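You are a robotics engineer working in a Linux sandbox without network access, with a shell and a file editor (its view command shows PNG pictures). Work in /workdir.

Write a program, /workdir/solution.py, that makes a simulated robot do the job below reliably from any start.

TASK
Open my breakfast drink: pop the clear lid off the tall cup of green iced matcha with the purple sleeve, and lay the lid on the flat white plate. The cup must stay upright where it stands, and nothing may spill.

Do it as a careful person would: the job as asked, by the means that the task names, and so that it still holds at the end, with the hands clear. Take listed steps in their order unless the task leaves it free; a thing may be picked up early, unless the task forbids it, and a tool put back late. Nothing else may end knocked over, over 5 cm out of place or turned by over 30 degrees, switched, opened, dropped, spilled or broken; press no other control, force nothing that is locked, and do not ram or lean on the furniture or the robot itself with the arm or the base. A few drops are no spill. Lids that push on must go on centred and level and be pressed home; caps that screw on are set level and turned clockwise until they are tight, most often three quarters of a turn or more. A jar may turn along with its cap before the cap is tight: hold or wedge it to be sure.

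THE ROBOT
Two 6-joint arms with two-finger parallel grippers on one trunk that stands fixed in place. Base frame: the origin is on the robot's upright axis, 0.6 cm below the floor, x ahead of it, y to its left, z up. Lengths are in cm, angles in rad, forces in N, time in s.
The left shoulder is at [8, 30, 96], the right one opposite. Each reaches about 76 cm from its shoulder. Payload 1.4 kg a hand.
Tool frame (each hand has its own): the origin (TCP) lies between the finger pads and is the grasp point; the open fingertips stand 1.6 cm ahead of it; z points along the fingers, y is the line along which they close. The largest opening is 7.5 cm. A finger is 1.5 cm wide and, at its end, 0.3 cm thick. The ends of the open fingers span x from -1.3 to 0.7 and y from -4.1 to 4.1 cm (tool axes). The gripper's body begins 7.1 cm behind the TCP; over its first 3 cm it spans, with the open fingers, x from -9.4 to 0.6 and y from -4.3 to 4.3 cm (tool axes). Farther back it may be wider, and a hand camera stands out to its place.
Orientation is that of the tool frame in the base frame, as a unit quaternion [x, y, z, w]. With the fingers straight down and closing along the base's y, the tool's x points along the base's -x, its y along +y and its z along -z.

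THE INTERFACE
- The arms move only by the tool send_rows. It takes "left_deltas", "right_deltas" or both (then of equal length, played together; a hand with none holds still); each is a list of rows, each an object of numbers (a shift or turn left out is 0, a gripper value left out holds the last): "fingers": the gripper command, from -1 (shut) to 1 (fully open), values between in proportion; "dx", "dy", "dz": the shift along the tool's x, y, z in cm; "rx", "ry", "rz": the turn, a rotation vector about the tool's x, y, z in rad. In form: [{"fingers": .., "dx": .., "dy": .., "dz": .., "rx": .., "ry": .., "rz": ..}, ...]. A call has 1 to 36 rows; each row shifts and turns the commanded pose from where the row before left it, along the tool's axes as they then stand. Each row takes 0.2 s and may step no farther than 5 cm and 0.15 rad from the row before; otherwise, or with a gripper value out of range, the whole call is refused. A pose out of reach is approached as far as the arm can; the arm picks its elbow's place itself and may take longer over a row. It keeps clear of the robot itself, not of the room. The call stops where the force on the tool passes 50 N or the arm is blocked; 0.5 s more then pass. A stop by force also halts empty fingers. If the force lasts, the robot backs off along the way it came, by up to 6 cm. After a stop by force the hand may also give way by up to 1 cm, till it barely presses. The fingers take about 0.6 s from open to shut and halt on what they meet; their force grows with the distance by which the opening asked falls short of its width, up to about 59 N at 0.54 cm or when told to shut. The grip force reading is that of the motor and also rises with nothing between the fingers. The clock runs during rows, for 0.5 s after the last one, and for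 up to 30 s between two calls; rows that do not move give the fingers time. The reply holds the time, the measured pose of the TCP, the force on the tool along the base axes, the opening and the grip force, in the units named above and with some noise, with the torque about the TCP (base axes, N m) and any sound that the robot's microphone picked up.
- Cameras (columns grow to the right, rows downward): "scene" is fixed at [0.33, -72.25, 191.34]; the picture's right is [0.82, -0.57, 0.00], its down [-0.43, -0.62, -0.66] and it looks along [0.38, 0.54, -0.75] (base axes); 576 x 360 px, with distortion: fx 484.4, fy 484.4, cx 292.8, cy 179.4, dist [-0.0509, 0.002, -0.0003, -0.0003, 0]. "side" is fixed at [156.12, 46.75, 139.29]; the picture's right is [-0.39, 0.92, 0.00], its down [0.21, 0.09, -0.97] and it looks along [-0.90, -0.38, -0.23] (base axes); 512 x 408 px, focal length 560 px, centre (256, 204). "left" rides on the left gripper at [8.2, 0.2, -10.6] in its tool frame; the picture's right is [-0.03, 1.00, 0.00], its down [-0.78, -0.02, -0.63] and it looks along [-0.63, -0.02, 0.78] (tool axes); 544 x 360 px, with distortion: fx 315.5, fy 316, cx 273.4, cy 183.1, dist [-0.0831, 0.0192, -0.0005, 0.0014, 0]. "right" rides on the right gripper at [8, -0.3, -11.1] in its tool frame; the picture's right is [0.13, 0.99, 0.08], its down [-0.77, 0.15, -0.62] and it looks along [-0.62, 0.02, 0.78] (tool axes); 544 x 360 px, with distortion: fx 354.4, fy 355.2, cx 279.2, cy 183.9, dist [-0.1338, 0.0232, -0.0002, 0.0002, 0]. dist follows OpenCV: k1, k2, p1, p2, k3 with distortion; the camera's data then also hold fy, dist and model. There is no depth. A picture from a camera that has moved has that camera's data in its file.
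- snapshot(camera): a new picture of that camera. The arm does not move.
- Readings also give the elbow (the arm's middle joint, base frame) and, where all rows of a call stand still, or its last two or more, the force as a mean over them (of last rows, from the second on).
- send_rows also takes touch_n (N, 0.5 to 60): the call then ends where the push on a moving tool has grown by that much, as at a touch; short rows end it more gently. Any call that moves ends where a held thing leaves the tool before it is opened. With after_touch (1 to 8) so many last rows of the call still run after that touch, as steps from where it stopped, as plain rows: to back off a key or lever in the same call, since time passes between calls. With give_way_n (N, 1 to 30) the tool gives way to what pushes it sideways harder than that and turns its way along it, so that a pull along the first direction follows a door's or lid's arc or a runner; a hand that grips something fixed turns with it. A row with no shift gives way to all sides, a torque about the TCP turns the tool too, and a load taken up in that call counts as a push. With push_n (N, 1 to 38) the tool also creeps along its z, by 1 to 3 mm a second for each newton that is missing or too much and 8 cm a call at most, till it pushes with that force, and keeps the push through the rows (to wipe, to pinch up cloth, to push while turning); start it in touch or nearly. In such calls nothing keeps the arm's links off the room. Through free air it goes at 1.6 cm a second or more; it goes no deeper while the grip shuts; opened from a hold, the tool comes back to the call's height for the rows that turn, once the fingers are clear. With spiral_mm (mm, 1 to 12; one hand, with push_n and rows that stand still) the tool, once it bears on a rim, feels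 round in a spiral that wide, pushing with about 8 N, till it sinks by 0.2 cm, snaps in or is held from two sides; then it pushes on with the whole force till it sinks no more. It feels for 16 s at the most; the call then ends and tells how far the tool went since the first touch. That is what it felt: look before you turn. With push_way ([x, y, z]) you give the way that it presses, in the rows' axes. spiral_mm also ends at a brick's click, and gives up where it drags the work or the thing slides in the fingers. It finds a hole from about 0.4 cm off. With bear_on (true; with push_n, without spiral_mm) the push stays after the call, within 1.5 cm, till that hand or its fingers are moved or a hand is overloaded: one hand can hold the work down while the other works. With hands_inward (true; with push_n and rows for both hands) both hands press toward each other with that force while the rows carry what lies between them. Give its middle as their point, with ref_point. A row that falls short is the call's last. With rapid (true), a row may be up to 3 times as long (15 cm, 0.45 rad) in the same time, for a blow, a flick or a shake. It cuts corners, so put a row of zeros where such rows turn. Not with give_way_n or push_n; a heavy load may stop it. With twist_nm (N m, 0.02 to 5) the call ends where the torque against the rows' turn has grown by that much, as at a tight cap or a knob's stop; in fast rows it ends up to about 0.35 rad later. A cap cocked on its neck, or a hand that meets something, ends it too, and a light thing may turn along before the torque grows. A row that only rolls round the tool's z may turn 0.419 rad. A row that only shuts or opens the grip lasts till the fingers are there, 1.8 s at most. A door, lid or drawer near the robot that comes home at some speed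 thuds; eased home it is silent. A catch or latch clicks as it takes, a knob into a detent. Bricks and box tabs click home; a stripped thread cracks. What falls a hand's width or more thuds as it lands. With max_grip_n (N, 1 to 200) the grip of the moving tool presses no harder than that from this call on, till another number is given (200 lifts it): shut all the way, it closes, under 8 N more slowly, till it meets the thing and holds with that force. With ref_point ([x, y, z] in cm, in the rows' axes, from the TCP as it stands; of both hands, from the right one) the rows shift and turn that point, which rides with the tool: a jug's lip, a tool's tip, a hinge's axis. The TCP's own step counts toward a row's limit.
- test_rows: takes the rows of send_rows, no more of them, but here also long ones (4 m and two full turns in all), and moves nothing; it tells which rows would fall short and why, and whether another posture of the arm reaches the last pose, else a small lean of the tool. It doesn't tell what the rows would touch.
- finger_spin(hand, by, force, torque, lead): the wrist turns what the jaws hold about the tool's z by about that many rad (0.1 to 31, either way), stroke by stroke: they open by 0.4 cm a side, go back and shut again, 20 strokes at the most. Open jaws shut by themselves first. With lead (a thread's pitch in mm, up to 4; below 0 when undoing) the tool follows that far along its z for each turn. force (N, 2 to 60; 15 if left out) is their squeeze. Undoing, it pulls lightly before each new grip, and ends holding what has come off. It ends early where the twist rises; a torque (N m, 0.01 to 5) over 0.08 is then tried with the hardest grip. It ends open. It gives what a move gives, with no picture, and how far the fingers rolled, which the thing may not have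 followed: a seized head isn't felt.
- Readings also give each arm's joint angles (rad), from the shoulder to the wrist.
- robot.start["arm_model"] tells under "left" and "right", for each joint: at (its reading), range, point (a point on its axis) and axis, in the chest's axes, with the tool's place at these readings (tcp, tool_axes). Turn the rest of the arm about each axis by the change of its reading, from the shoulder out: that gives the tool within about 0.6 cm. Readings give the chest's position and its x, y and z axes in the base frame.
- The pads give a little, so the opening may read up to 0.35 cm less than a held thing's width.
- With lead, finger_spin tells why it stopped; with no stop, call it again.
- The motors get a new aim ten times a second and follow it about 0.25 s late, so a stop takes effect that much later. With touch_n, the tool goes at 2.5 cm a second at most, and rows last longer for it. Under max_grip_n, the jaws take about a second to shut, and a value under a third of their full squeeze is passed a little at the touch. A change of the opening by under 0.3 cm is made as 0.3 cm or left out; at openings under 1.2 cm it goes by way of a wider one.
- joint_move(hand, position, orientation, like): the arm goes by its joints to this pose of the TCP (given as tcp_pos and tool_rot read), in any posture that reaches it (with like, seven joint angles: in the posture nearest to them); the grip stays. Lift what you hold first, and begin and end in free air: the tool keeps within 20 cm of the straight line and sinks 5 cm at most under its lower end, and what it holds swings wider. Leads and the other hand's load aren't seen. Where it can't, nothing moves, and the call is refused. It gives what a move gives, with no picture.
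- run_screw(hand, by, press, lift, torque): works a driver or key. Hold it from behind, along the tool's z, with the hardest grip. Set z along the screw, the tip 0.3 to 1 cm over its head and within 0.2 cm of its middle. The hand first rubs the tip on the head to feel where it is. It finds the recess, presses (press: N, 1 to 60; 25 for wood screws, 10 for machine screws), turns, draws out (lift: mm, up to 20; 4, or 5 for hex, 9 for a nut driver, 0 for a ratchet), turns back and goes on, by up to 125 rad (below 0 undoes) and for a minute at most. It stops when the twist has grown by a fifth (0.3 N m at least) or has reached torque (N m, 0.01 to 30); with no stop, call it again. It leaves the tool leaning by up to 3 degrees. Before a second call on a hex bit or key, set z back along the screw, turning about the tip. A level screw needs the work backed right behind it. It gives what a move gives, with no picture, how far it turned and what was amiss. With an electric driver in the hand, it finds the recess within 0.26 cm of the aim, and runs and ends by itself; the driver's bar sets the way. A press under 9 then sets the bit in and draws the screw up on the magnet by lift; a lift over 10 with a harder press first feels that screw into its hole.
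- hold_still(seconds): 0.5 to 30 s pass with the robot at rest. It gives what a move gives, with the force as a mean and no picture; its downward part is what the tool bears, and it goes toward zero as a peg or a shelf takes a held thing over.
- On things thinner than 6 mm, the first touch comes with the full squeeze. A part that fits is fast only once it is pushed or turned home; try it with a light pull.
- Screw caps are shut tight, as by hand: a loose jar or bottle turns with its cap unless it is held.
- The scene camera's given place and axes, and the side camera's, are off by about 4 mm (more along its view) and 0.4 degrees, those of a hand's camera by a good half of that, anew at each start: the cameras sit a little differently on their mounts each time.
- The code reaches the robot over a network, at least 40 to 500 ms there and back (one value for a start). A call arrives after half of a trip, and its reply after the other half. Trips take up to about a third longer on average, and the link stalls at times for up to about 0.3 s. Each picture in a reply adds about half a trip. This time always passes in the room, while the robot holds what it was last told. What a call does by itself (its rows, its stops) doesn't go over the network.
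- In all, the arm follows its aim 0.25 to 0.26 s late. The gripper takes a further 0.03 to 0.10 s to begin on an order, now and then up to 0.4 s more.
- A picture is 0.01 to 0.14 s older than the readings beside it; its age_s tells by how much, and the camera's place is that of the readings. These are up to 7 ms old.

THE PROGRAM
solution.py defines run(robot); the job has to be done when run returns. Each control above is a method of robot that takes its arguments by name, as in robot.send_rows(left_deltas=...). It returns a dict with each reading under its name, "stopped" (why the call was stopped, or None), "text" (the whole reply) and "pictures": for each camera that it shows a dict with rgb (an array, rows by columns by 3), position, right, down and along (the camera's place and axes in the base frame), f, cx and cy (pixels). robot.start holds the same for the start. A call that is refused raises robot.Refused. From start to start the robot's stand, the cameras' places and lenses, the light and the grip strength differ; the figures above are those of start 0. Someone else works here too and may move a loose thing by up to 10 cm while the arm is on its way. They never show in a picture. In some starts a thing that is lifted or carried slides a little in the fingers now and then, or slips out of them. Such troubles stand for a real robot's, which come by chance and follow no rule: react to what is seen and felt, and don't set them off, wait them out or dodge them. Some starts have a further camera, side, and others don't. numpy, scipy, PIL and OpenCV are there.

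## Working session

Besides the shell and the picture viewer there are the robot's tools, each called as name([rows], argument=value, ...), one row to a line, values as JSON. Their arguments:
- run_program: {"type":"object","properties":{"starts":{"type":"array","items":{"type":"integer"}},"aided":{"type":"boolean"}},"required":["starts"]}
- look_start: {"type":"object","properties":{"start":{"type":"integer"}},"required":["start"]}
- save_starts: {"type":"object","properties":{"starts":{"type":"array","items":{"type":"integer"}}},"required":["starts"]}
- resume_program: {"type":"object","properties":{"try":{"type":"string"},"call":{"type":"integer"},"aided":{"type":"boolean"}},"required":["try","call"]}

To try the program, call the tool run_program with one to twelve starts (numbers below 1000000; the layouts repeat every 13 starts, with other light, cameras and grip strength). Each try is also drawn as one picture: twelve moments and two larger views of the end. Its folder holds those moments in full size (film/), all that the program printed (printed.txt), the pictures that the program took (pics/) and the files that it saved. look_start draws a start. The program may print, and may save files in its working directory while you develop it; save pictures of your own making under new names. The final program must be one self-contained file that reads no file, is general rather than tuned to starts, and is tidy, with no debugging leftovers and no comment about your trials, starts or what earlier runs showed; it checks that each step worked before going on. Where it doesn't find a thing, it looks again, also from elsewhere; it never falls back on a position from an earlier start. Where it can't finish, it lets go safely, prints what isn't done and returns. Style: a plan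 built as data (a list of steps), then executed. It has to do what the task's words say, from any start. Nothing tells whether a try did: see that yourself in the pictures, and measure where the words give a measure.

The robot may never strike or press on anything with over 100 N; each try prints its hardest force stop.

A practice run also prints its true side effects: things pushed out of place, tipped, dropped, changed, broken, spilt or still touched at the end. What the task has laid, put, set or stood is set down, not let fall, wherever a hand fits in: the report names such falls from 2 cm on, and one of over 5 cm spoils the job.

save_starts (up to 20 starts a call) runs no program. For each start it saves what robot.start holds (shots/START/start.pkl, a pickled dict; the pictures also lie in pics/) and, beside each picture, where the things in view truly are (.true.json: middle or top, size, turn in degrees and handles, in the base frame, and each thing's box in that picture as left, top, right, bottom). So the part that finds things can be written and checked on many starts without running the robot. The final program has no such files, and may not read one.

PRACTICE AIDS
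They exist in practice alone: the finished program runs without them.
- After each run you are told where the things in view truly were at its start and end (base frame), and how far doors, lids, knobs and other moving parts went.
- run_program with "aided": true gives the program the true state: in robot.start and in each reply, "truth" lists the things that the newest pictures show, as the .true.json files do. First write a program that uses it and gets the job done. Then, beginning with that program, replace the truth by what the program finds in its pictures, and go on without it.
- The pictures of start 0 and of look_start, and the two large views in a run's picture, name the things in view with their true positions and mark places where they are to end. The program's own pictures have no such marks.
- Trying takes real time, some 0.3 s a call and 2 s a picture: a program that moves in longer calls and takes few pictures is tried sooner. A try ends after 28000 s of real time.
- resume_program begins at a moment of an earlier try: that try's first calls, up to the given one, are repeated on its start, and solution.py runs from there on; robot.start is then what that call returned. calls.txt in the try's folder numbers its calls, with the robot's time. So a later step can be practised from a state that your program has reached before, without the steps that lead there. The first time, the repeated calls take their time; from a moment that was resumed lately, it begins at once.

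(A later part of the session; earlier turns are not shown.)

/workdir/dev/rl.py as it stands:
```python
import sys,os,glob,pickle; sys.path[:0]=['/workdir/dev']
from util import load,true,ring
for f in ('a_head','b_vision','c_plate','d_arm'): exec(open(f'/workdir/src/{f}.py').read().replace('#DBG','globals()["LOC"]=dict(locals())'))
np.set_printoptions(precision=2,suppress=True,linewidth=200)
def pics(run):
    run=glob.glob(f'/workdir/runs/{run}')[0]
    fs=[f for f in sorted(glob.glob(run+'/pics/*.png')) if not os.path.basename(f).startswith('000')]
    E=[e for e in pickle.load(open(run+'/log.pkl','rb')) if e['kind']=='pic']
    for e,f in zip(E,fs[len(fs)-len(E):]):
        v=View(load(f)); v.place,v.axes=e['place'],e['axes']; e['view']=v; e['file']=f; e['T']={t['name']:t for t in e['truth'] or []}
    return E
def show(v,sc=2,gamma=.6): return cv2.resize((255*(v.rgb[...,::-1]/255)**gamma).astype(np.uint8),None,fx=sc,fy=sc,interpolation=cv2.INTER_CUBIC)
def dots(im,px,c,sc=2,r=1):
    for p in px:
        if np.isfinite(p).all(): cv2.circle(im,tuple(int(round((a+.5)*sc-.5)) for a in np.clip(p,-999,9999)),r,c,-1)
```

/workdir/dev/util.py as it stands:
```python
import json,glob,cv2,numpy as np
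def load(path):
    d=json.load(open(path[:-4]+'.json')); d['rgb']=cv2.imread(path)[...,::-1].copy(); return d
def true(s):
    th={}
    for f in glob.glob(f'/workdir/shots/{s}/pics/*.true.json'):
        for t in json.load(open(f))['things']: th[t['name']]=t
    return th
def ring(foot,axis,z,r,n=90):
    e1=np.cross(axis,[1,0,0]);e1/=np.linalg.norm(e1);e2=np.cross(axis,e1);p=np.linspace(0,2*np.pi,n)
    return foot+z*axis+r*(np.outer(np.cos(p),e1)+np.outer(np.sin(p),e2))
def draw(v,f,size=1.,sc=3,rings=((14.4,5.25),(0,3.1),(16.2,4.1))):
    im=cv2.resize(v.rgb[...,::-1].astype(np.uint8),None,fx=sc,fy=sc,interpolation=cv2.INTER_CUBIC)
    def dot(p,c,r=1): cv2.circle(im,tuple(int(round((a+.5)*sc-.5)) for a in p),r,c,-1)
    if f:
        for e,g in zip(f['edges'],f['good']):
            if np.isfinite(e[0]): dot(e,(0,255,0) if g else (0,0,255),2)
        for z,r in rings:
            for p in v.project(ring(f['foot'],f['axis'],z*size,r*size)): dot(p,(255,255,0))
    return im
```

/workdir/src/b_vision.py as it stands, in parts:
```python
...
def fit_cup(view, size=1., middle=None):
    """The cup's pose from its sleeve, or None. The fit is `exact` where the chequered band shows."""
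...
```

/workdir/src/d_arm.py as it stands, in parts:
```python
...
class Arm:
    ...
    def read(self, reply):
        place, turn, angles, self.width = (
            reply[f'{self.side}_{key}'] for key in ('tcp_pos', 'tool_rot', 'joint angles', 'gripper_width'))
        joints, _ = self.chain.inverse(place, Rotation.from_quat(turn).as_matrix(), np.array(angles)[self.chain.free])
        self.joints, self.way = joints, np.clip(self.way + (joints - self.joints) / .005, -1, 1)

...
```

run_program(starts=[100,101,102,103,104,105,106,107,108,109,110,111], aided=true)

```text
start 100: the program ran to its end; ended at 150 s after 85 calls; force stops 0; side effects: none; picture: runs/021_start100/film.png
truly, at the start (base frame, cm): iced matcha cup middle [62.1, -0.2, 101.1], turned 96.0 degrees; side plate middle [52.1, 24.5, 94.4], turned 96.0 degrees; spoon middle [45.8, 11.8, 73.9], turned -174.0 degrees; spoon middle [46.4, 6.4, 73.9], turned -174.0 degrees; cereal bowl middle [64.2, -48.1, 96.6], turned 74.0 degrees; cutlery drawer middle [49.5, 3.0, 75.5], slid to 6.71 (shut 0.0, open 39.0); spoon middle [47.0, 1.1, 73.9], turned -174.0 degrees; sip lid middle [62.2, -0.2, 109.1], turned 96.0 degrees
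truly, at the end (base frame, cm): iced matcha cup middle [62.1, -0.2, 101.1], turned 97.0 degrees; sip lid middle [52.1, 24.8, 94.9], turned 129.0 degrees; side plate middle [52.1, 24.5, 94.4], turned 96.0 degrees; pudding lid middle [74.8, -24.6, 100.8], turned 111.0 degrees; chia pudding cup middle [74.8, -24.6, 97.1], turned 111.0 degrees; glass vase middle [83.7, -8.7, 104.9], turned 43.0 degrees; cutlery drawer middle [49.5, 3.0, 75.5], slid to 6.71 (shut 0.0, open 39.0); fork middle [48.3, -10.6, 74.0], turned -173.0 degrees; fork middle [47.9, -6.7, 74.0], turned -173.0 degrees; fork middle [48.7, -14.4, 74.0], turned -173.0 degrees; cutlery tray middle [47.2, -0.8, 74.3], turned 96.0 degrees; spoon middle [47.0, 1.1, 73.9], turned -174.0 degrees; white rose middle [71.8, 45.0, 96.0], turned 73.0 degrees; teaspoon middle [91.7, -18.9, 94.1], turned -164.0 degrees; paper straw middle [77.5, 20.0, 93.6], turned 177.0 degrees; cereal bowl middle [64.2, -48.1, 96.6], turned 74.0 degrees
truly, parts that move: cutlery drawer slides from 0 (shut) to 390 (open) mm: 67.1 at the start, 67.1 to 67.1 on the way, 67.1 at the end
size 1.016 res 0.8; p0.77 p0.70 size 1.015 res 0.6; hold B2.48 h6.2 c7.30 w7.08; 6.65; [5.29 w1.29]; [5.54 w0.76]; pull 9 True [ 0.5 10.6] 0.64 6.66; p0.70 p0.52 w 0.63; p0.70 l0.79 Done: the lid lies on the plate and the cup stands upright.

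start 101: the program ran to its end; ended at 199 s after 125 calls; force stops 0; side effects: none; picture: runs/021_start101/film.png
truly, at the start (base frame, cm): iced matcha cup middle [56.6, -17.7, 101.1], turned 83.0 degrees; cereal bowl middle [47.9, -65.5, 96.8], turned 115.0 degrees; side plate middle [52.5, 8.6, 94.4], turned 83.0 degrees; pudding lid middle [63.3, -44.3, 100.9], turned 98.0 degrees; chia pudding cup middle [63.3, -44.3, 97.2], turned 98.0 degrees; towel drawer middle [58.6, 45.5, 75.7], slid to 0.0 (shut 0.0, open 38.9); sip lid middle [56.6, -17.7, 109.1], turned 83.0 degrees
truly, at the end (base frame, cm): iced matcha cup middle [56.9, -17.5, 101.1], turned 78.0 degrees; sip lid middle [56.9, -17.5, 109.1], turned 78.0 degrees; side plate middle [52.5, 8.6, 94.4], turned 83.0 degrees; glass vase middle [72.7, -22.9, 105.5], turned 117.0 degrees; pudding lid middle [63.3, -44.3, 100.9], turned 98.0 degrees; chia pudding cup middle [63.3, -44.3, 97.2], turned 98.0 degrees; cutlery drawer middle [51.8, -12.5, 75.7], slid to 0.0 (shut 0.0, open 38.9); paper straw middle [73.2, -2.9, 93.7], turned -156.0 degrees; teaspoon middle [79.8, -43.7, 94.2], turned 153.0 degrees; cereal bowl middle [47.9, -65.5, 96.8], turned 115.0 degrees
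truly, parts that move: towel drawer slides from 0 (shut) to 389 (open) mm: 0 at the start, 0 to 0 on the way, 0 at the end; cutlery drawer slides from 0 (shut) to 389 (open) mm: 0 at the start, 0 to 0 on the way, 0 at the end
size 1.012 res 1.0; p0.77 p0.79 size 1.013 res 0.4; hold B2.38 h6.0 c7.30 w7.23; 6.82; Could not pinch the rim: the left hand has lost sight of the cup.
size 1.014 res 0.9; p0.77 p0.78 size 1.013 res 0.4; hold B2.37 h6.0 c7.30 w7.3; 6.98; Could not pinch the rim: the left hand has lost sight of the cup.
size 1.015 res 0.6; p0.77 p0.80 size 1.016 res 0.5; hold B2.41 h6.0 c7.30 w7.23; 6.98; Could not pinch the rim: the left hand has lost sight of the cup.
Not done: pinch the rim, pop the lid off, carry the lid over the plate, lay the lid on the plate, let go of the cup, check the cup, check the lid.

start 102: the program ran to its end; ended at 124 s after 91 calls; force stops 0; side effects: none; picture: runs/021_start102/film.png
truly, at the start (base frame, cm): iced matcha cup middle [57.5, -15.6, 99.7], turned 86.0 degrees; side plate middle [52.2, 9.8, 93.3], turned 86.0 degrees; cereal bowl middle [51.3, -61.5, 95.7], turned 104.0 degrees; fork middle [43.3, -26.6, 73.5], turned 176.0 degrees; towel drawer middle [56.2, 46.1, 74.9], slid to 0.0 (shut 0.0, open 38.0); pudding lid middle [65.4, -41.1, 99.5], turned 101.0 degrees; fork middle [43.6, -22.9, 73.5], turned 176.0 degrees; chia pudding cup middle [65.4, -41.1, 95.9], turned 101.0 degrees; white rose middle [74.1, 26.0, 95.2], turned 66.0 degrees; fork middle [43.8, -19.2, 73.5], turned 176.0 degrees
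truly, at the end (base frame, cm): iced matcha cup middle [57.5, -15.6, 99.7], turned 86.0 degrees; sip lid middle [51.7, 10.4, 93.8], turned 112.0 degrees; side plate middle [52.1, 9.8, 93.3], turned 86.0 degrees; glass vase middle [70.8, -24.2, 104.6], turned 66.0 degrees; pudding lid middle [65.4, -41.1, 99.5], turned 101.0 degrees; chia pudding cup middle [65.4, -41.1, 95.9], turned 101.0 degrees; fork middle [43.6, -22.9, 73.5], turned 176.0 degrees; fork middle [43.3, -26.6, 73.5], turned 176.0 degrees; cutlery drawer middle [47.1, -10.4, 74.9], slid to 5.45 (shut 0.0, open 38.0); cutlery tray middle [44.2, -13.7, 73.7], turned 86.0 degrees; paper straw middle [74.8, -5.9, 92.5], turned -165.0 degrees; spoon middle [44.3, -11.9, 73.3], turned 176.0 degrees; spoon middle [44.6, -6.8, 73.3], turned 176.0 degrees; white rose middle [74.1, 26.0, 95.2], turned 66.0 degrees; teaspoon middle [80.8, -40.8, 92.9], turned 174.0 degrees; cereal bowl middle [51.3, -61.5, 95.7], turned 104.0 degrees
truly, parts that move: towel drawer slides from 0 (shut) to 380 (open) mm: 0 at the start, 0 to 0 on the way, 0 at the end; cutlery drawer slides from 0 (shut) to 380 (open) mm: 54.5 at the start, 54.5 to 54.5 on the way, 54.5 at the end
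size 0.997 res 0.5; p0.76 p0.68 size 0.992 res 0.6; hold B2.18 h6.0 c7.24 w7.25; 6.89; [5.17 w0.9]; [5.25 w0.7]; pull 10 True [ 0.5 13. ] 0.62 6.89; p0.68 p0.41 w 0.62; p0.64 l0.79 Done: the lid lies on the plate and the cup stands upright.

start 103: the program ran to its end; ended at 131 s after 91 calls; force stops 0; side effects: none; picture: runs/021_start103/film.png
truly, at the start (base frame, cm): iced matcha cup middle [58.0, -15.4, 101.1], turned 87.0 degrees; side plate middle [52.1, 10.5, 94.5], turned 87.0 degrees; cereal bowl middle [50.8, -61.9, 97.0], turned 131.0 degrees; fork middle [44.0, -27.6, 74.3], turned 177.0 degrees; towel drawer middle [55.7, 47.6, 75.8], slid to 0.0 (shut 0.0, open 38.8); fork middle [44.2, -23.6, 74.3], turned 177.0 degrees; pudding lid middle [66.4, -41.3, 100.9], turned 102.0 degrees; chia pudding cup middle [66.4, -41.3, 97.2], turned 102.0 degrees; fork middle [44.4, -19.6, 74.3], turned 177.0 degrees; spoon middle [45.4, -0.8, 74.1], turned 177.0 degrees; white rose middle [74.8, 27.3, 96.3], turned 54.0 degrees
truly, at the end (base frame, cm): iced matcha cup middle [58.0, -15.3, 101.1], turned 86.0 degrees; sip lid middle [51.7, 11.4, 95.0], turned 113.0 degrees; side plate middle [51.9, 10.5, 94.5], turned 88.0 degrees; pudding lid middle [66.4, -41.3, 100.9], turned 102.0 degrees; chia pudding cup middle [66.4, -41.3, 97.2], turned 102.0 degrees; glass vase middle [78.2, -18.0, 104.8], turned 115.0 degrees; fork middle [44.2, -23.6, 74.3], turned 177.0 degrees; cutlery drawer middle [47.6, -10.3, 75.8], slid to 5.18 (shut 0.0, open 38.8); fork middle [44.4, -19.6, 74.3], turned 177.0 degrees; fork middle [44.0, -27.6, 74.3], turned 177.0 degrees; cutlery tray middle [44.7, -13.7, 74.5], turned 87.0 degrees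; spoon middle [44.8, -11.7, 74.1], turned 177.0 degrees; paper straw middle [72.2, 0.5, 93.7], turned -165.0 degrees; spoon middle [45.1, -6.2, 74.1], turned 177.0 degrees; teaspoon middle [81.6, -37.0, 94.2], turned 174.0 degrees; cereal bowl middle [50.8, -61.9, 97.0], turned 131.0 degrees
truly, parts that move: towel drawer slides from 0 (shut) to 388 (open) mm: 0 at the start, 0 to 0 on the way, 0 at the end; cutlery drawer slides from 0 (shut) to 388 (open) mm: 51.8 at the start, 51.8 to 51.8 on the way, 51.8 at the end
size 1.013 res 0.7; p0.75 p0.69 size 1.016 res 0.5; hold B2.66 h6.6 c7.30 w7.33; 7.11; [5.24 w0.92]; [5.28 w0.84]; pull 10 True [ 0.5 13.3] 0.66 7.04; p0.68 p0.47 w 0.66; p0.66 l0.85 Done: the lid lies on the plate and the cup stands upright.

start 104: the program ran to its end; ended at 113 s after 84 calls; force stops 0; side effects: none; picture: runs/021_start104/film.png
truly, at the start (base frame, cm): iced matcha cup middle [62.8, -18.2, 99.5], turned 86.0 degrees; cutlery drawer middle [57.8, -13.4, 74.7], slid to 0.0 (shut 0.0, open 38.0); side plate middle [57.5, 7.2, 92.9], turned 86.0 degrees; towel drawer middle [61.7, 43.5, 74.7], slid to 0.0 (shut 0.0, open 38.0); sip lid middle [62.8, -18.2, 107.3], turned 86.0 degrees
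truly, at the end (base frame, cm): iced matcha cup middle [63.0, -18.1, 99.5], turned 86.0 degrees; sip lid middle [57.1, 8.0, 93.5], turned 111.0 degrees; side plate middle [57.5, 7.2, 92.9], turned 86.0 degrees; pudding lid middle [70.6, -43.8, 99.3], turned 101.0 degrees; chia pudding cup middle [70.6, -43.8, 95.7], turned 101.0 degrees; cereal bowl middle [59.8, -58.4, 95.6], turned 82.0 degrees; cutlery drawer middle [57.8, -13.4, 74.7], slid to 0.0 (shut 0.0, open 38.0); glass vase middle [85.5, -26.3, 104.0], turned 38.0 degrees; white rose middle [79.9, 23.3, 94.9], turned 79.0 degrees; paper straw middle [81.2, -10.4, 92.2], turned -151.0 degrees; teaspoon middle [84.3, -41.9, 92.6], turned 153.0 degrees; clear flower sleeve middle [86.1, 24.7, 94.4], its own corners [[90.5, 11.8, 93.4], [99.5, 36.2, 96.2], [74.2, 37.9, 95.5], [79.8, 12.4, 93.4]], 87% lying open; white rose middle [83.7, 22.8, 95.0], turned 130.0 degrees
truly, parts that move: cutlery drawer slides from 0 (shut) to 380 (open) mm: 0 at the start, 0 to 0 on the way, 0 at the end; towel drawer slides from 0 (shut) to 380 (open) mm: 0 at the start, 0 to 0 on the way, 0 at the end
size 0.994 res 0.9; p0.79 p0.75 size 0.991 res 0.5; hold B2.18 h6.2 c7.28 w7.18; 6.96; [5.15 w0.63]; [5.06 w0.67]; pull 9 True [ 0.6 12.5] 0.59 6.92; p0.75 p0.47 w 0.59; p0.72 l0.80 Done: the lid lies on the plate and the cup stands upright.

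start 105: the program ran to its end; ended at 123 s after 84 calls; force stops 0; side effects: none; picture: runs/021_start105/film.png
truly, at the start (base frame, cm): iced matcha cup middle [59.2, -17.2, 99.9], turned 87.0 degrees; side plate middle [53.5, 8.1, 93.3], turned 87.0 degrees; cereal bowl middle [53.4, -66.5, 95.9], turned 63.0 degrees; towel drawer middle [57.0, 44.5, 75.0], slid to 0.0 (shut 0.0, open 38.0); pudding lid middle [67.5, -42.6, 99.7], turned 102.0 degrees; chia pudding cup middle [67.5, -42.6, 96.0], turned 102.0 degrees; white rose middle [75.2, 24.6, 95.3], turned 93.0 degrees
truly, at the end (base frame, cm): iced matcha cup middle [59.2, -17.2, 99.9], turned 88.0 degrees; sip lid middle [52.9, 8.6, 93.8], turned 110.0 degrees; side plate middle [53.4, 8.1, 93.3], turned 87.0 degrees; pudding lid middle [67.5, -42.6, 99.7], turned 102.0 degrees; chia pudding cup middle [67.5, -42.6, 96.0], turned 102.0 degrees; glass vase middle [77.2, -21.9, 103.9], turned 103.0 degrees; paper straw middle [69.5, -5.4, 92.6], turned -168.0 degrees; cutlery drawer middle [54.1, -12.4, 75.0], slid to 0.0 (shut 0.0, open 38.0); teaspoon middle [80.8, -37.8, 93.1], turned -173.0 degrees; white rose middle [75.2, 24.6, 95.3], turned 93.0 degrees; clear flower sleeve middle [81.5, 26.1, 94.8], its own corners [[86.3, 13.2, 93.8], [94.7, 37.7, 96.9], [69.4, 39.1, 95.7], [75.5, 13.7, 93.8]], 88% lying open
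truly, parts that move: towel drawer slides from 0 (shut) to 380 (open) mm: 0 at the start, 0 to 0 on the way, 0 at the end; cutlery drawer slides from 0 (shut) to 380 (open) mm: 0 at the start, 0 to 0 on the way, 0 at the end
size 0.995 res 0.8; p0.52 p0.71 size 0.993 res 0.5; hold B2.18 h6.0 c7.25 w7.22; 6.86; [5.11 w0.82]; pull 10 True [ 0.6 13.1] 0.62 6.9; p0.71 p0.43 w 0.62; p0.68 l0.83 Done: the lid lies on the plate and the cup stands upright.

start 106: the program ran to its end; ended at 119 s after 93 calls; force stops 0; side effects: none; picture: runs/021_start106/film.png
truly, at the start (base frame, cm): iced matcha cup middle [64.5, -21.2, 97.9], turned 84.0 degrees; fork middle [51.9, -32.6, 72.1], turned 174.0 degrees; fork middle [52.3, -28.7, 72.1], turned 174.0 degrees; fork middle [52.8, -24.8, 72.1], turned 174.0 degrees; cutlery tray middle [53.4, -18.9, 72.4], turned 84.0 degrees; towel drawer middle [66.0, 39.4, 73.5], slid to 0.0 (shut 0.0, open 37.3); spoon middle [54.2, -11.6, 71.9], turned 174.0 degrees; side plate middle [60.4, 4.0, 91.4], turned 84.0 degrees; cutlery drawer middle [56.4, -15.8, 73.5], slid to 3.39 (shut 0.0, open 37.3); spoon middle [54.8, -6.3, 71.9], turned 174.0 degrees; sip lid middle [64.5, -21.2, 105.5], turned 84.0 degrees; white rose middle [83.2, 18.8, 93.3], turned 50.0 degrees; white rose middle [82.2, 25.9, 92.1], turned 96.0 degrees; chia pudding cup middle [71.0, -46.6, 94.1], turned 99.0 degrees; pudding lid middle [71.0, -46.6, 97.7], turned 99.0 degrees
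truly, at the end (base frame, cm): iced matcha cup middle [65.0, -21.1, 97.9], turned 79.0 degrees; sip lid middle [59.8, 4.7, 92.0], turned 101.0 degrees; side plate middle [60.4, 4.0, 91.4], turned 84.0 degrees; pudding lid middle [71.0, -46.6, 97.7], turned 99.0 degrees; glass vase middle [79.1, -27.7, 102.0], turned 48.0 degrees; chia pudding cup middle [71.0, -46.6, 94.1], turned 99.0 degrees; fork middle [52.3, -28.7, 72.1], turned 174.0 degrees; fork middle [52.8, -24.8, 72.1], turned 174.0 degrees; fork middle [51.9, -32.6, 72.1], turned 174.0 degrees; cutlery drawer middle [56.4, -15.8, 73.5], slid to 3.39 (shut 0.0, open 37.3); cutlery tray middle [53.4, -18.9, 72.4], turned 84.0 degrees; white rose middle [83.2, 18.8, 93.3], turned 50.0 degrees; spoon middle [53.6, -17.0, 71.9], turned 174.0 degrees; cereal bowl middle [60.9, -64.5, 93.7], turned 132.0 degrees; spoon middle [54.2, -11.6, 71.9], turned 174.0 degrees; clear flower sleeve middle [88.9, 19.8, 92.7], its own corners [[92.9, 6.9, 92.0], [102.4, 30.7, 94.8], [77.5, 33.2, 93.1], [82.4, 7.9, 91.6]], 89% lying open
truly, parts that move: towel drawer slides from 0 (shut) to 373 (open) mm: 0 at the start, 0 to 0 on the way, 0 at the end; cutlery drawer slides from 0 (shut) to 373 (open) mm: 33.9 at the start, 33.9 to 33.9 on the way, 33.9 at the end
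size 0.985 res 0.5; p0.76 p0.67 size 0.982 res 0.6; hold B2.18 h6.4 c7.26 w7.1; 6.75; [5.13 w0.6]; [5.05 w0.57]; [4.96 w0.57]; [4.89 w0.57]; pull 10 True [ 0.6 13.3] 0.57 6.7; p0.71 p0.41 w 0.57; p0.62 l0.82 Done: the lid lies on the plate and the cup stands upright.

start 107: the program ran to its end; ended at 132 s after 95 calls; force stops 0; side effects: none; picture: runs/021_start107/film.png
truly, at the start (base frame, cm): iced matcha cup middle [58.0, -12.1, 100.7], turned 90.0 degrees; side plate middle [50.9, 13.4, 94.0], turned 90.0 degrees; cereal bowl middle [56.0, -55.8, 96.5], turned 86.0 degrees; towel drawer middle [52.8, 50.6, 75.4], slid to 0.0 (shut 0.0, open 38.8); white rose middle [72.8, 31.3, 95.8], turned 61.0 degrees; pudding lid middle [67.6, -37.7, 100.5], turned 105.0 degrees
truly, at the end (base frame, cm): iced matcha cup middle [58.1, -12.1, 100.7], turned 90.0 degrees; sip lid middle [50.3, 14.5, 94.6], turned 116.0 degrees; side plate middle [50.9, 13.4, 94.0], turned 90.0 degrees; pudding lid middle [67.6, -37.7, 100.5], turned 105.0 degrees; chia pudding cup middle [67.6, -37.7, 96.8], turned 105.0 degrees; glass vase middle [77.0, -15.8, 105.2], turned 58.0 degrees; cutlery drawer middle [52.5, -7.5, 75.4], slid to 0.0 (shut 0.0, open 38.8); cereal bowl middle [56.0, -55.8, 96.5], turned 86.0 degrees; white rose middle [72.8, 31.3, 95.8], turned 61.0 degrees; paper straw middle [70.8, 4.4, 93.3], turned -178.0 degrees; teaspoon middle [82.8, -34.9, 93.7], turned 107.0 degrees; clear flower sleeve middle [78.7, 33.1, 95.3], its own corners [[84.3, 20.3, 94.2], [91.5, 45.9, 97.2], [65.3, 45.4, 96.3], [73.3, 20.0, 94.2]], 89% lying open; white rose middle [76.2, 31.7, 95.8], turned 153.0 degrees; white rose middle [73.8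, 35.4, 94.6], turned 99.0 degrees; white rose middle [70.9, 38.5, 94.6], turned 102.0 degrees
truly, parts that move: towel drawer slides from 0 (shut) to 388 (open) mm: 0 at the start, 0 to 0 on the way, 0 at the end; cutlery drawer slides from 0 (shut) to 388 (open) mm: 0 at the start, 0 to 0 on the way, 0 at the end
size 1.011 res 0.4; p0.78 p0.72 size 1.010 res 0.4; hold B2.36 h6.1 c7.30 w7.16; 6.93; [5.23 w0.61]; [5.13 w0.7]; pull 10 True [ 0.5 12.9] 0.64 6.93; p0.72 p0.38 w 0.64; p0.67 l0.85 Done: the lid lies on the plate and the cup stands upright.

start 108: the program ran to its end; ended at 153 s after 99 calls; force stops 0; side effects: none; picture: runs/021_start108/film.png
truly, at the start (base frame, cm): iced matcha cup middle [67.1, -5.5, 101.1], turned 90.0 degrees; fork middle [55.4, -18.2, 74.3], turned -180.0 degrees; fork middle [55.4, -14.3, 74.3], turned -180.0 degrees; fork middle [55.4, -10.4, 74.3], turned -180.0 degrees; side plate middle [59.8, 20.0, 94.5], turned 90.0 degrees; spoon middle [55.3, 8.1, 74.1], turned -180.0 degrees; spoon middle [55.4, -2.6, 74.1], turned -180.0 degrees; cutlery tray middle [55.4, -4.6, 74.4], turned 90.0 degrees; spoon middle [55.3, 2.7, 74.1], turned -180.0 degrees; cutlery drawer middle [58.1, -1.0, 75.7], slid to 3.55 (shut 0.0, open 38.9); towel drawer middle [61.3, 57.4, 75.7], slid to 0.0 (shut 0.0, open 38.9); cereal bowl middle [66.1, -49.1, 96.8], turned 54.0 degrees
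truly, at the end (base frame, cm): iced matcha cup middle [67.3, -5.5, 101.1], turned 89.0 degrees; sip lid middle [60.0, 20.3, 95.0], turned 119.0 degrees; side plate middle [59.8, 20.0, 94.5], turned 90.0 degrees; pudding lid middle [77.0, -31.0, 100.9], turned 105.0 degrees; chia pudding cup middle [77.0, -31.0, 97.2], turned 105.0 degrees; glass vase middle [90.4, -8.0, 106.5], turned 68.0 degrees; paper straw middle [77.8, 9.3, 93.7], turned -169.0 degrees; cereal bowl middle [66.1, -49.1, 96.8], turned 54.0 degrees; cutlery drawer middle [58.1, -1.0, 75.7], slid to 3.55 (shut 0.0, open 38.9); cutlery tray middle [55.4, -4.6, 74.4], turned 90.0 degrees; spoon middle [55.4, -2.6, 74.1], turned -180.0 degrees; white rose middle [81.6, 38.2, 96.3], turned 60.0 degrees; spoon middle [55.3, 2.7, 74.1], turned -180.0 degrees; clear flower sleeve middle [87.5, 39.9, 95.7], its own corners [[93.3, 27.1, 94.7], [100.3, 52.7, 97.8], [74.1, 52.2, 96.5], [82.3, 26.8, 94.6]], 88% lying open; teaspoon middle [95.2, -31.4, 94.2], turned -157.0 degrees; spoon middle [55.3, 8.1, 74.1], turned -180.0 degrees
truly, parts that move: cutlery drawer slides from 0 (shut) to 389 (open) mm: 35.5 at the start, 35.5 to 35.5 on the way, 35.5 at the end; towel drawer slides from 0 (shut) to 389 (open) mm: 0 at the start, 0 to 0 on the way, 0 at the end
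size 1.014 res 0.7; p0.69 p0.74 size 1.014 res 0.5; hold B2.51 h6.3 c7.30 w6.98; hold B2.21 h6.3 c7.30 w7.06; hold B1.91 h6.3 c7.30 w7.27; 6.91; [5.20 w1.15]; [5.41 w0.65]; pull 9 True [ 0.5 11.9] 0.61 6.91; p0.73 p0.40 w 0.61; p0.74 l0.84 Done: the lid lies on the plate and the cup stands upright.

start 109: the program ran to its end; ended at 112 s after 70 calls; force stops 0; side effects: none; picture: runs/021_start109/film.png
truly, at the start (base frame, cm): iced matcha cup middle [67.2, -3.3, 100.5], turned 93.0 degrees; side plate middle [58.7, 21.7, 93.9], turned 93.0 degrees; towel drawer middle [58.4, 58.8, 75.3], slid to 0.0 (shut 0.0, open 38.6); cutlery drawer middle [61.5, 1.0, 75.3], slid to 0.0 (shut 0.0, open 38.6)
truly, at the end (base frame, cm): iced matcha cup middle [67.0, -3.2, 100.5], turned 91.0 degrees; side plate middle [58.7, 21.7, 93.9], turned 93.0 degrees; sip lid middle [67.0, -3.2, 108.4], turned 91.0 degrees; pudding lid middle [78.2, -28.1, 100.3], turned 108.0 degrees; cereal bowl middle [71.0, -50.7, 96.5], turned 96.0 degrees; chia pudding cup middle [78.2, -28.1, 96.6], turned 108.0 degrees
truly, parts that move: towel drawer slides from 0 (shut) to 386 (open) mm: 0 at the start, 0 to 0 on the way, 0 at the end; cutlery drawer slides from 0 (shut) to 386 (open) mm: 0 at the start, 0 to 0 on the way, 0 at the end
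size 1.019 res 0.8; p0.34 p0.28 p0.55 p0.75 size 1.009 res 1.0; hold B2.29 h6.0 c7.30 w7.02; hold B1.99 h6.0 c7.30 w7.26; 6.97; Could not pinch the rim: the left hand has lost sight of the cup.
Could not find the cup: the cup with the purple sleeve is nowhere to be seen.
Not done: find the cup, sight the cup from the left, find the plate, sight the cup from the right, hold the cup, pinch the rim, pop the lid off, carry the lid over the plate, lay the lid on the plate, let go of the cup, check the cup, check the lid.

start 110: the program ran to its end; ended at 122 s after 87 calls; force stops 0; side effects: none; picture: runs/021_start110/film.png
truly, at the start (base frame, cm): iced matcha cup middle [60.0, -8.0, 98.8], turned 95.0 degrees; fork middle [46.8, -22.0, 72.7], turned -175.0 degrees; fork middle [46.5, -18.1, 72.7], turned -175.0 degrees; fork middle [46.1, -14.1, 72.7], turned -175.0 degrees; spoon middle [45.5, -6.2, 72.4], turned -175.0 degrees; cutlery tray middle [45.6, -8.2, 72.8], turned 95.0 degrees; cutlery drawer middle [48.0, -4.5, 74.0], slid to 6.33 (shut 0.0, open 38.0); spoon middle [45.0, -0.8, 72.4], turned -175.0 degrees; cereal bowl middle [56.6, -51.8, 94.9], turned 113.0 degrees; spoon middle [44.6, 4.6, 72.4], turned -175.0 degrees; towel drawer middle [49.6, 52.8, 74.0], slid to 0.0 (shut 0.0, open 38.0); sip lid middle [60.0, -8.0, 106.6], turned 95.0 degrees; side plate middle [50.9, 16.3, 92.3], turned 95.0 degrees; chia pudding cup middle [71.6, -32.1, 95.0], turned 110.0 degrees; white rose middle [68.1, 42.5, 93.0], turned 107.0 degrees; pudding lid middle [71.6, -32.1, 98.6], turned 110.0 degrees
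truly, at the end (base frame, cm): iced matcha cup middle [60.0, -7.9, 98.8], turned 95.0 degrees; sip lid middle [50.7, 17.2, 92.8], turned 119.0 degrees; side plate middle [50.7, 16.4, 92.3], turned 95.0 degrees; pudding lid middle [71.6, -32.1, 98.6], turned 110.0 degrees; chia pudding cup middle [71.6, -32.1, 95.0], turned 110.0 degrees; paper straw middle [72.1, 4.3, 91.6], turned -155.0 degrees; fork middle [46.5, -18.1, 72.7], turned -175.0 degrees; fork middle [46.1, -14.1, 72.7], turned -175.0 degrees; cutlery drawer middle [48.0, -4.5, 74.0], slid to 6.33 (shut 0.0, open 38.0); fork middle [46.8, -22.0, 72.7], turned -175.0 degrees; cutlery tray middle [45.6, -8.2, 72.8], turned 95.0 degrees; cereal bowl middle [56.6, -51.8, 94.9], turned 113.0 degrees; spoon middle [45.5, -6.2, 72.4], turned -175.0 degrees; glass vase middle [86.4, -12.1, 104.1], turned 65.0 degrees; spoon middle [45.0, -0.8, 72.4], turned -175.0 degrees; white rose middle [70.6, 35.6, 94.3], turned 85.0 degrees
truly, parts that move: cutlery drawer slides from 0 (shut) to 380 (open) mm: 63.3 at the start, 63.3 to 63.3 on the way, 63.3 at the end; towel drawer slides from 0 (shut) to 380 (open) mm: 0 at the start, 0 to 0 on the way, 0 at the end
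size 1.007 res 0.6; p0.76 p0.71 size 1.003 res 0.6; hold B2.48 h6.5 c7.30 w7.32; 7.1; [5.14 w0.74]; pull 10 True [ 0.6 12.9] 0.62 7.1; p0.72 p0.56 w 0.62; p0.69 l0.83 Done: the lid lies on the plate and the cup stands upright.

start 111: the program ran to its end; ended at 122 s after 82 calls; force stops 0; side effects: none; picture: runs/021_start111/film.png
truly, at the start (base frame, cm): iced matcha cup middle [55.8, -17.3, 96.7], turned 85.0 degrees; side plate middle [50.9, 7.5, 90.4], turned 85.0 degrees; cereal bowl middle [54.1, -59.3, 92.5], turned 118.0 degrees; pudding lid middle [63.0, -42.4, 96.5], turned 100.0 degrees; chia pudding cup middle [63.0, -42.4, 93.0], turned 100.0 degrees; towel drawer middle [55.4, 42.8, 72.5], slid to 0.0 (shut 0.0, open 37.0); sip lid middle [55.8, -17.3, 104.3], turned 85.0 degrees; white rose middle [73.1, 23.0, 92.3], turned 51.0 degrees; white rose middle [71.8, 30.0, 91.0], turned 98.0 degrees
truly, at the end (base frame, cm): iced matcha cup middle [55.9, -17.3, 96.7], turned 85.0 degrees; sip lid middle [50.7, 8.2, 90.9], turned 108.0 degrees; side plate middle [50.9, 7.5, 90.4], turned 85.0 degrees; glass vase middle [70.4, -19.6, 101.3], turned 49.0 degrees; pudding lid middle [63.0, -42.4, 96.5], turned 100.0 degrees; chia pudding cup middle [63.0, -42.4, 93.0], turned 100.0 degrees; teaspoon middle [75.1, -37.0, 90.1], turned 114.0 degrees; cutlery drawer middle [50.9, -12.5, 72.5], slid to 0.0 (shut 0.0, open 37.0); white rose middle [73.1, 23.0, 92.3], turned 51.0 degrees; cereal bowl middle [54.1, -59.3, 92.5], turned 118.0 degrees; paper straw middle [74.7, -7.1, 89.7], turned -176.0 degrees; clear flower sleeve middle [78.7, 24.2, 91.8], its own corners [[82.9, 11.5, 90.8], [91.8, 35.1, 94.1], [67.4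, 37.1, 92.6], [72.4, 12.3, 90.6]], 87% lying open; white rose middle [76.5, 22.5, 92.3], turned 115.0 degrees; white rose middle [74.4, 26.8, 91.0], turned 95.0 degrees; white rose middle [71.8, 30.0, 91.0], turned 98.0 degrees
truly, parts that move: towel drawer slides from 0 (shut) to 370 (open) mm: 0 at the start, 0 to 0 on the way, 0 at the end; cutlery drawer slides from 0 (shut) to 370 (open) mm: 0 at the start, 0 to 0 on the way, 0 at the end
size 0.977 res 0.5; p0.62 p0.77 size 0.971 res 0.6; hold B2.18 h6.5 c7.21 w7.07; 6.8; [5.05 w0.78]; pull 10 True [ 0.6 12.3] 0.61 6.8; p0.72 p0.40 w 0.61; p0.68 l0.79 Done: the lid lies on the plate and the cup stands upright.
```

```bash
cd /workdir; cat > dev/t35.py <<'E'
exec(open('/workdir/dev/rl.py').read())
ims=[]
for a in sys.argv[1:]:
    run,ii=a.split(':'); E=pics(run)
    for i in map(int,ii.split(',')):
        e=E[i]; LOC={}; f=fit_cup(e['view']); print(run,i,e['where'],f and f.exact,LOC.get('seen'),len(LOC.get('corners',[])))
        im=show(e['view'],1)
        if LOC: dots(im,LOC['edges'],(0,0,255),1);dots(im,LOC['corners'],(0,255,0),1)
        ims.append(cv2.resize(im,(400,265)))
while len(ims)%4: ims.append(ims[0]*0)
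cv2.imwrite('v/a.png',np.vstack([np.hstack(ims[i:i+4]) for i in range(0,len(ims),4)]))
E
for s in 101 109; do grep -A2 -E "pic .*(pinch|find_cup)" runs/021_start$s/dbg.txt | grep -E "^  " | cut -c1-60 | head -16 | tr '\n' ' '; echo; done;  grep -E "pinch" runs/021_start106/dbg.txt | grep -E "pic|w0.5|w0.6" | cut -c1-120
```

```text
  pic 14 left pinch_rim/track_cup cup[56.8,-17.5,101.2]t0 li      cup None      cup None   pic 15 left find_cup/look_around cup[56.8,-17.5,101.1]t0 l      cup None   pic 16 left find_cup/look_around cup[56.8,-17.5,101.1]t0 l      cup None   pic 17 left find_cup/look_around cup[56.8,-17.5,101.1]t0 l      cup [ 58.68 -17.77  93.06] lean[-0. -0.] False   pic 28 left pinch_rim/track_cup cup[56.8,-17.5,101.1]t0 li      cup None      cup None   pic 29 left find_cup/look_around cup[56.8,-17.5,101.1]t0 l      cup None   pic 30 left find_cup/look_around cup[56.8,-17.5,101.1]t0 l      cup None 
  pic 15 left pinch_rim/track_cup cup[67.1,-3.2,100.5]t0 lid      cup None      cup None   pic 16 left find_cup/look_around cup[67.0,-3.2,100.5]t0 li      cup None   pic 17 left find_cup/look_around cup[67.0,-3.2,100.5]t0 li      cup None   pic 18 left find_cup/look_around cup[67.0,-3.2,100.5]t0 li      cup None   pic 19 left find_cup/look_around cup[67.0,-3.2,100.5]t0 li      cup None   pic 20 right find_cup/look_around cup[67.0,-3.2,100.5]t0 l      cup None   pic 21 right find_cup/look_around cup[67.0,-3.2,100.5]t0 p      cup None   pic 22 right find_cup/look_around cup[67.0,-3.2,100.5]t0 l 
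  pic 16 left pinch_rim/track_cup cup[64.6,-21.1,97.9]t0 lid[64.6,-21.1,105.5]t0 pl[60.4,4.0,91.4]t0
  pic 17 left pinch_rim/rim/track_cup cup[64.6,-21.1,97.9]t0 lid[64.6,-21.1,105.5]t0 pl[60.4,4.0,91.4]t0
  pic 18 left pinch_rim/rim/track_cup cup[64.6,-21.1,97.9]t0 lid[64.6,-21.1,105.5]t0 pl[60.4,4.0,91.4]t0
67.4 l pinch_rim p[ 59.06 -16.6  105.72] e[0.09 0.37 1.03] pit-1 F[-4.  4.  0.] w0.6 g51.1 
70.5 l pinch_rim p[ 59.05 -16.69 105.69] e[0.05 0.31 1.  ] pit-1 F[-9. 11. -1.] w0.57 g57.2 
74.5 l pinch_rim p[ 59.13 -16.76 105.77] e[0.04 0.33 1.08] pit-0 F[-6.  7. -0.] w0.57 g57.0 
77.0 l pinch_rim p[ 59.1  -16.78 105.84] e[0.01 0.32 1.15] pit-0 F[-3.  4.  0.] w0.57 g57.7 
```

```bash
cd /workdir; python3 dev/t35.py 021_start101:14,15,16 021_start109:15,16,17,18,21
```

```text
021_start101 14 pinch_rim/track_cup None [0.29 0.38 0.33 0.  ] 0
021_start101 15 find_cup/look_around None None 0
021_start101 16 find_cup/look_around None None 0
021_start109 15 pinch_rim/track_cup None [0.17 0.62 0.38 0.  ] 6
021_start109 16 find_cup/look_around None None 0
021_start109 17 find_cup/look_around None None 0
021_start109 18 find_cup/look_around None None 0
021_start109 21 find_cup/look_around None None 0
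```

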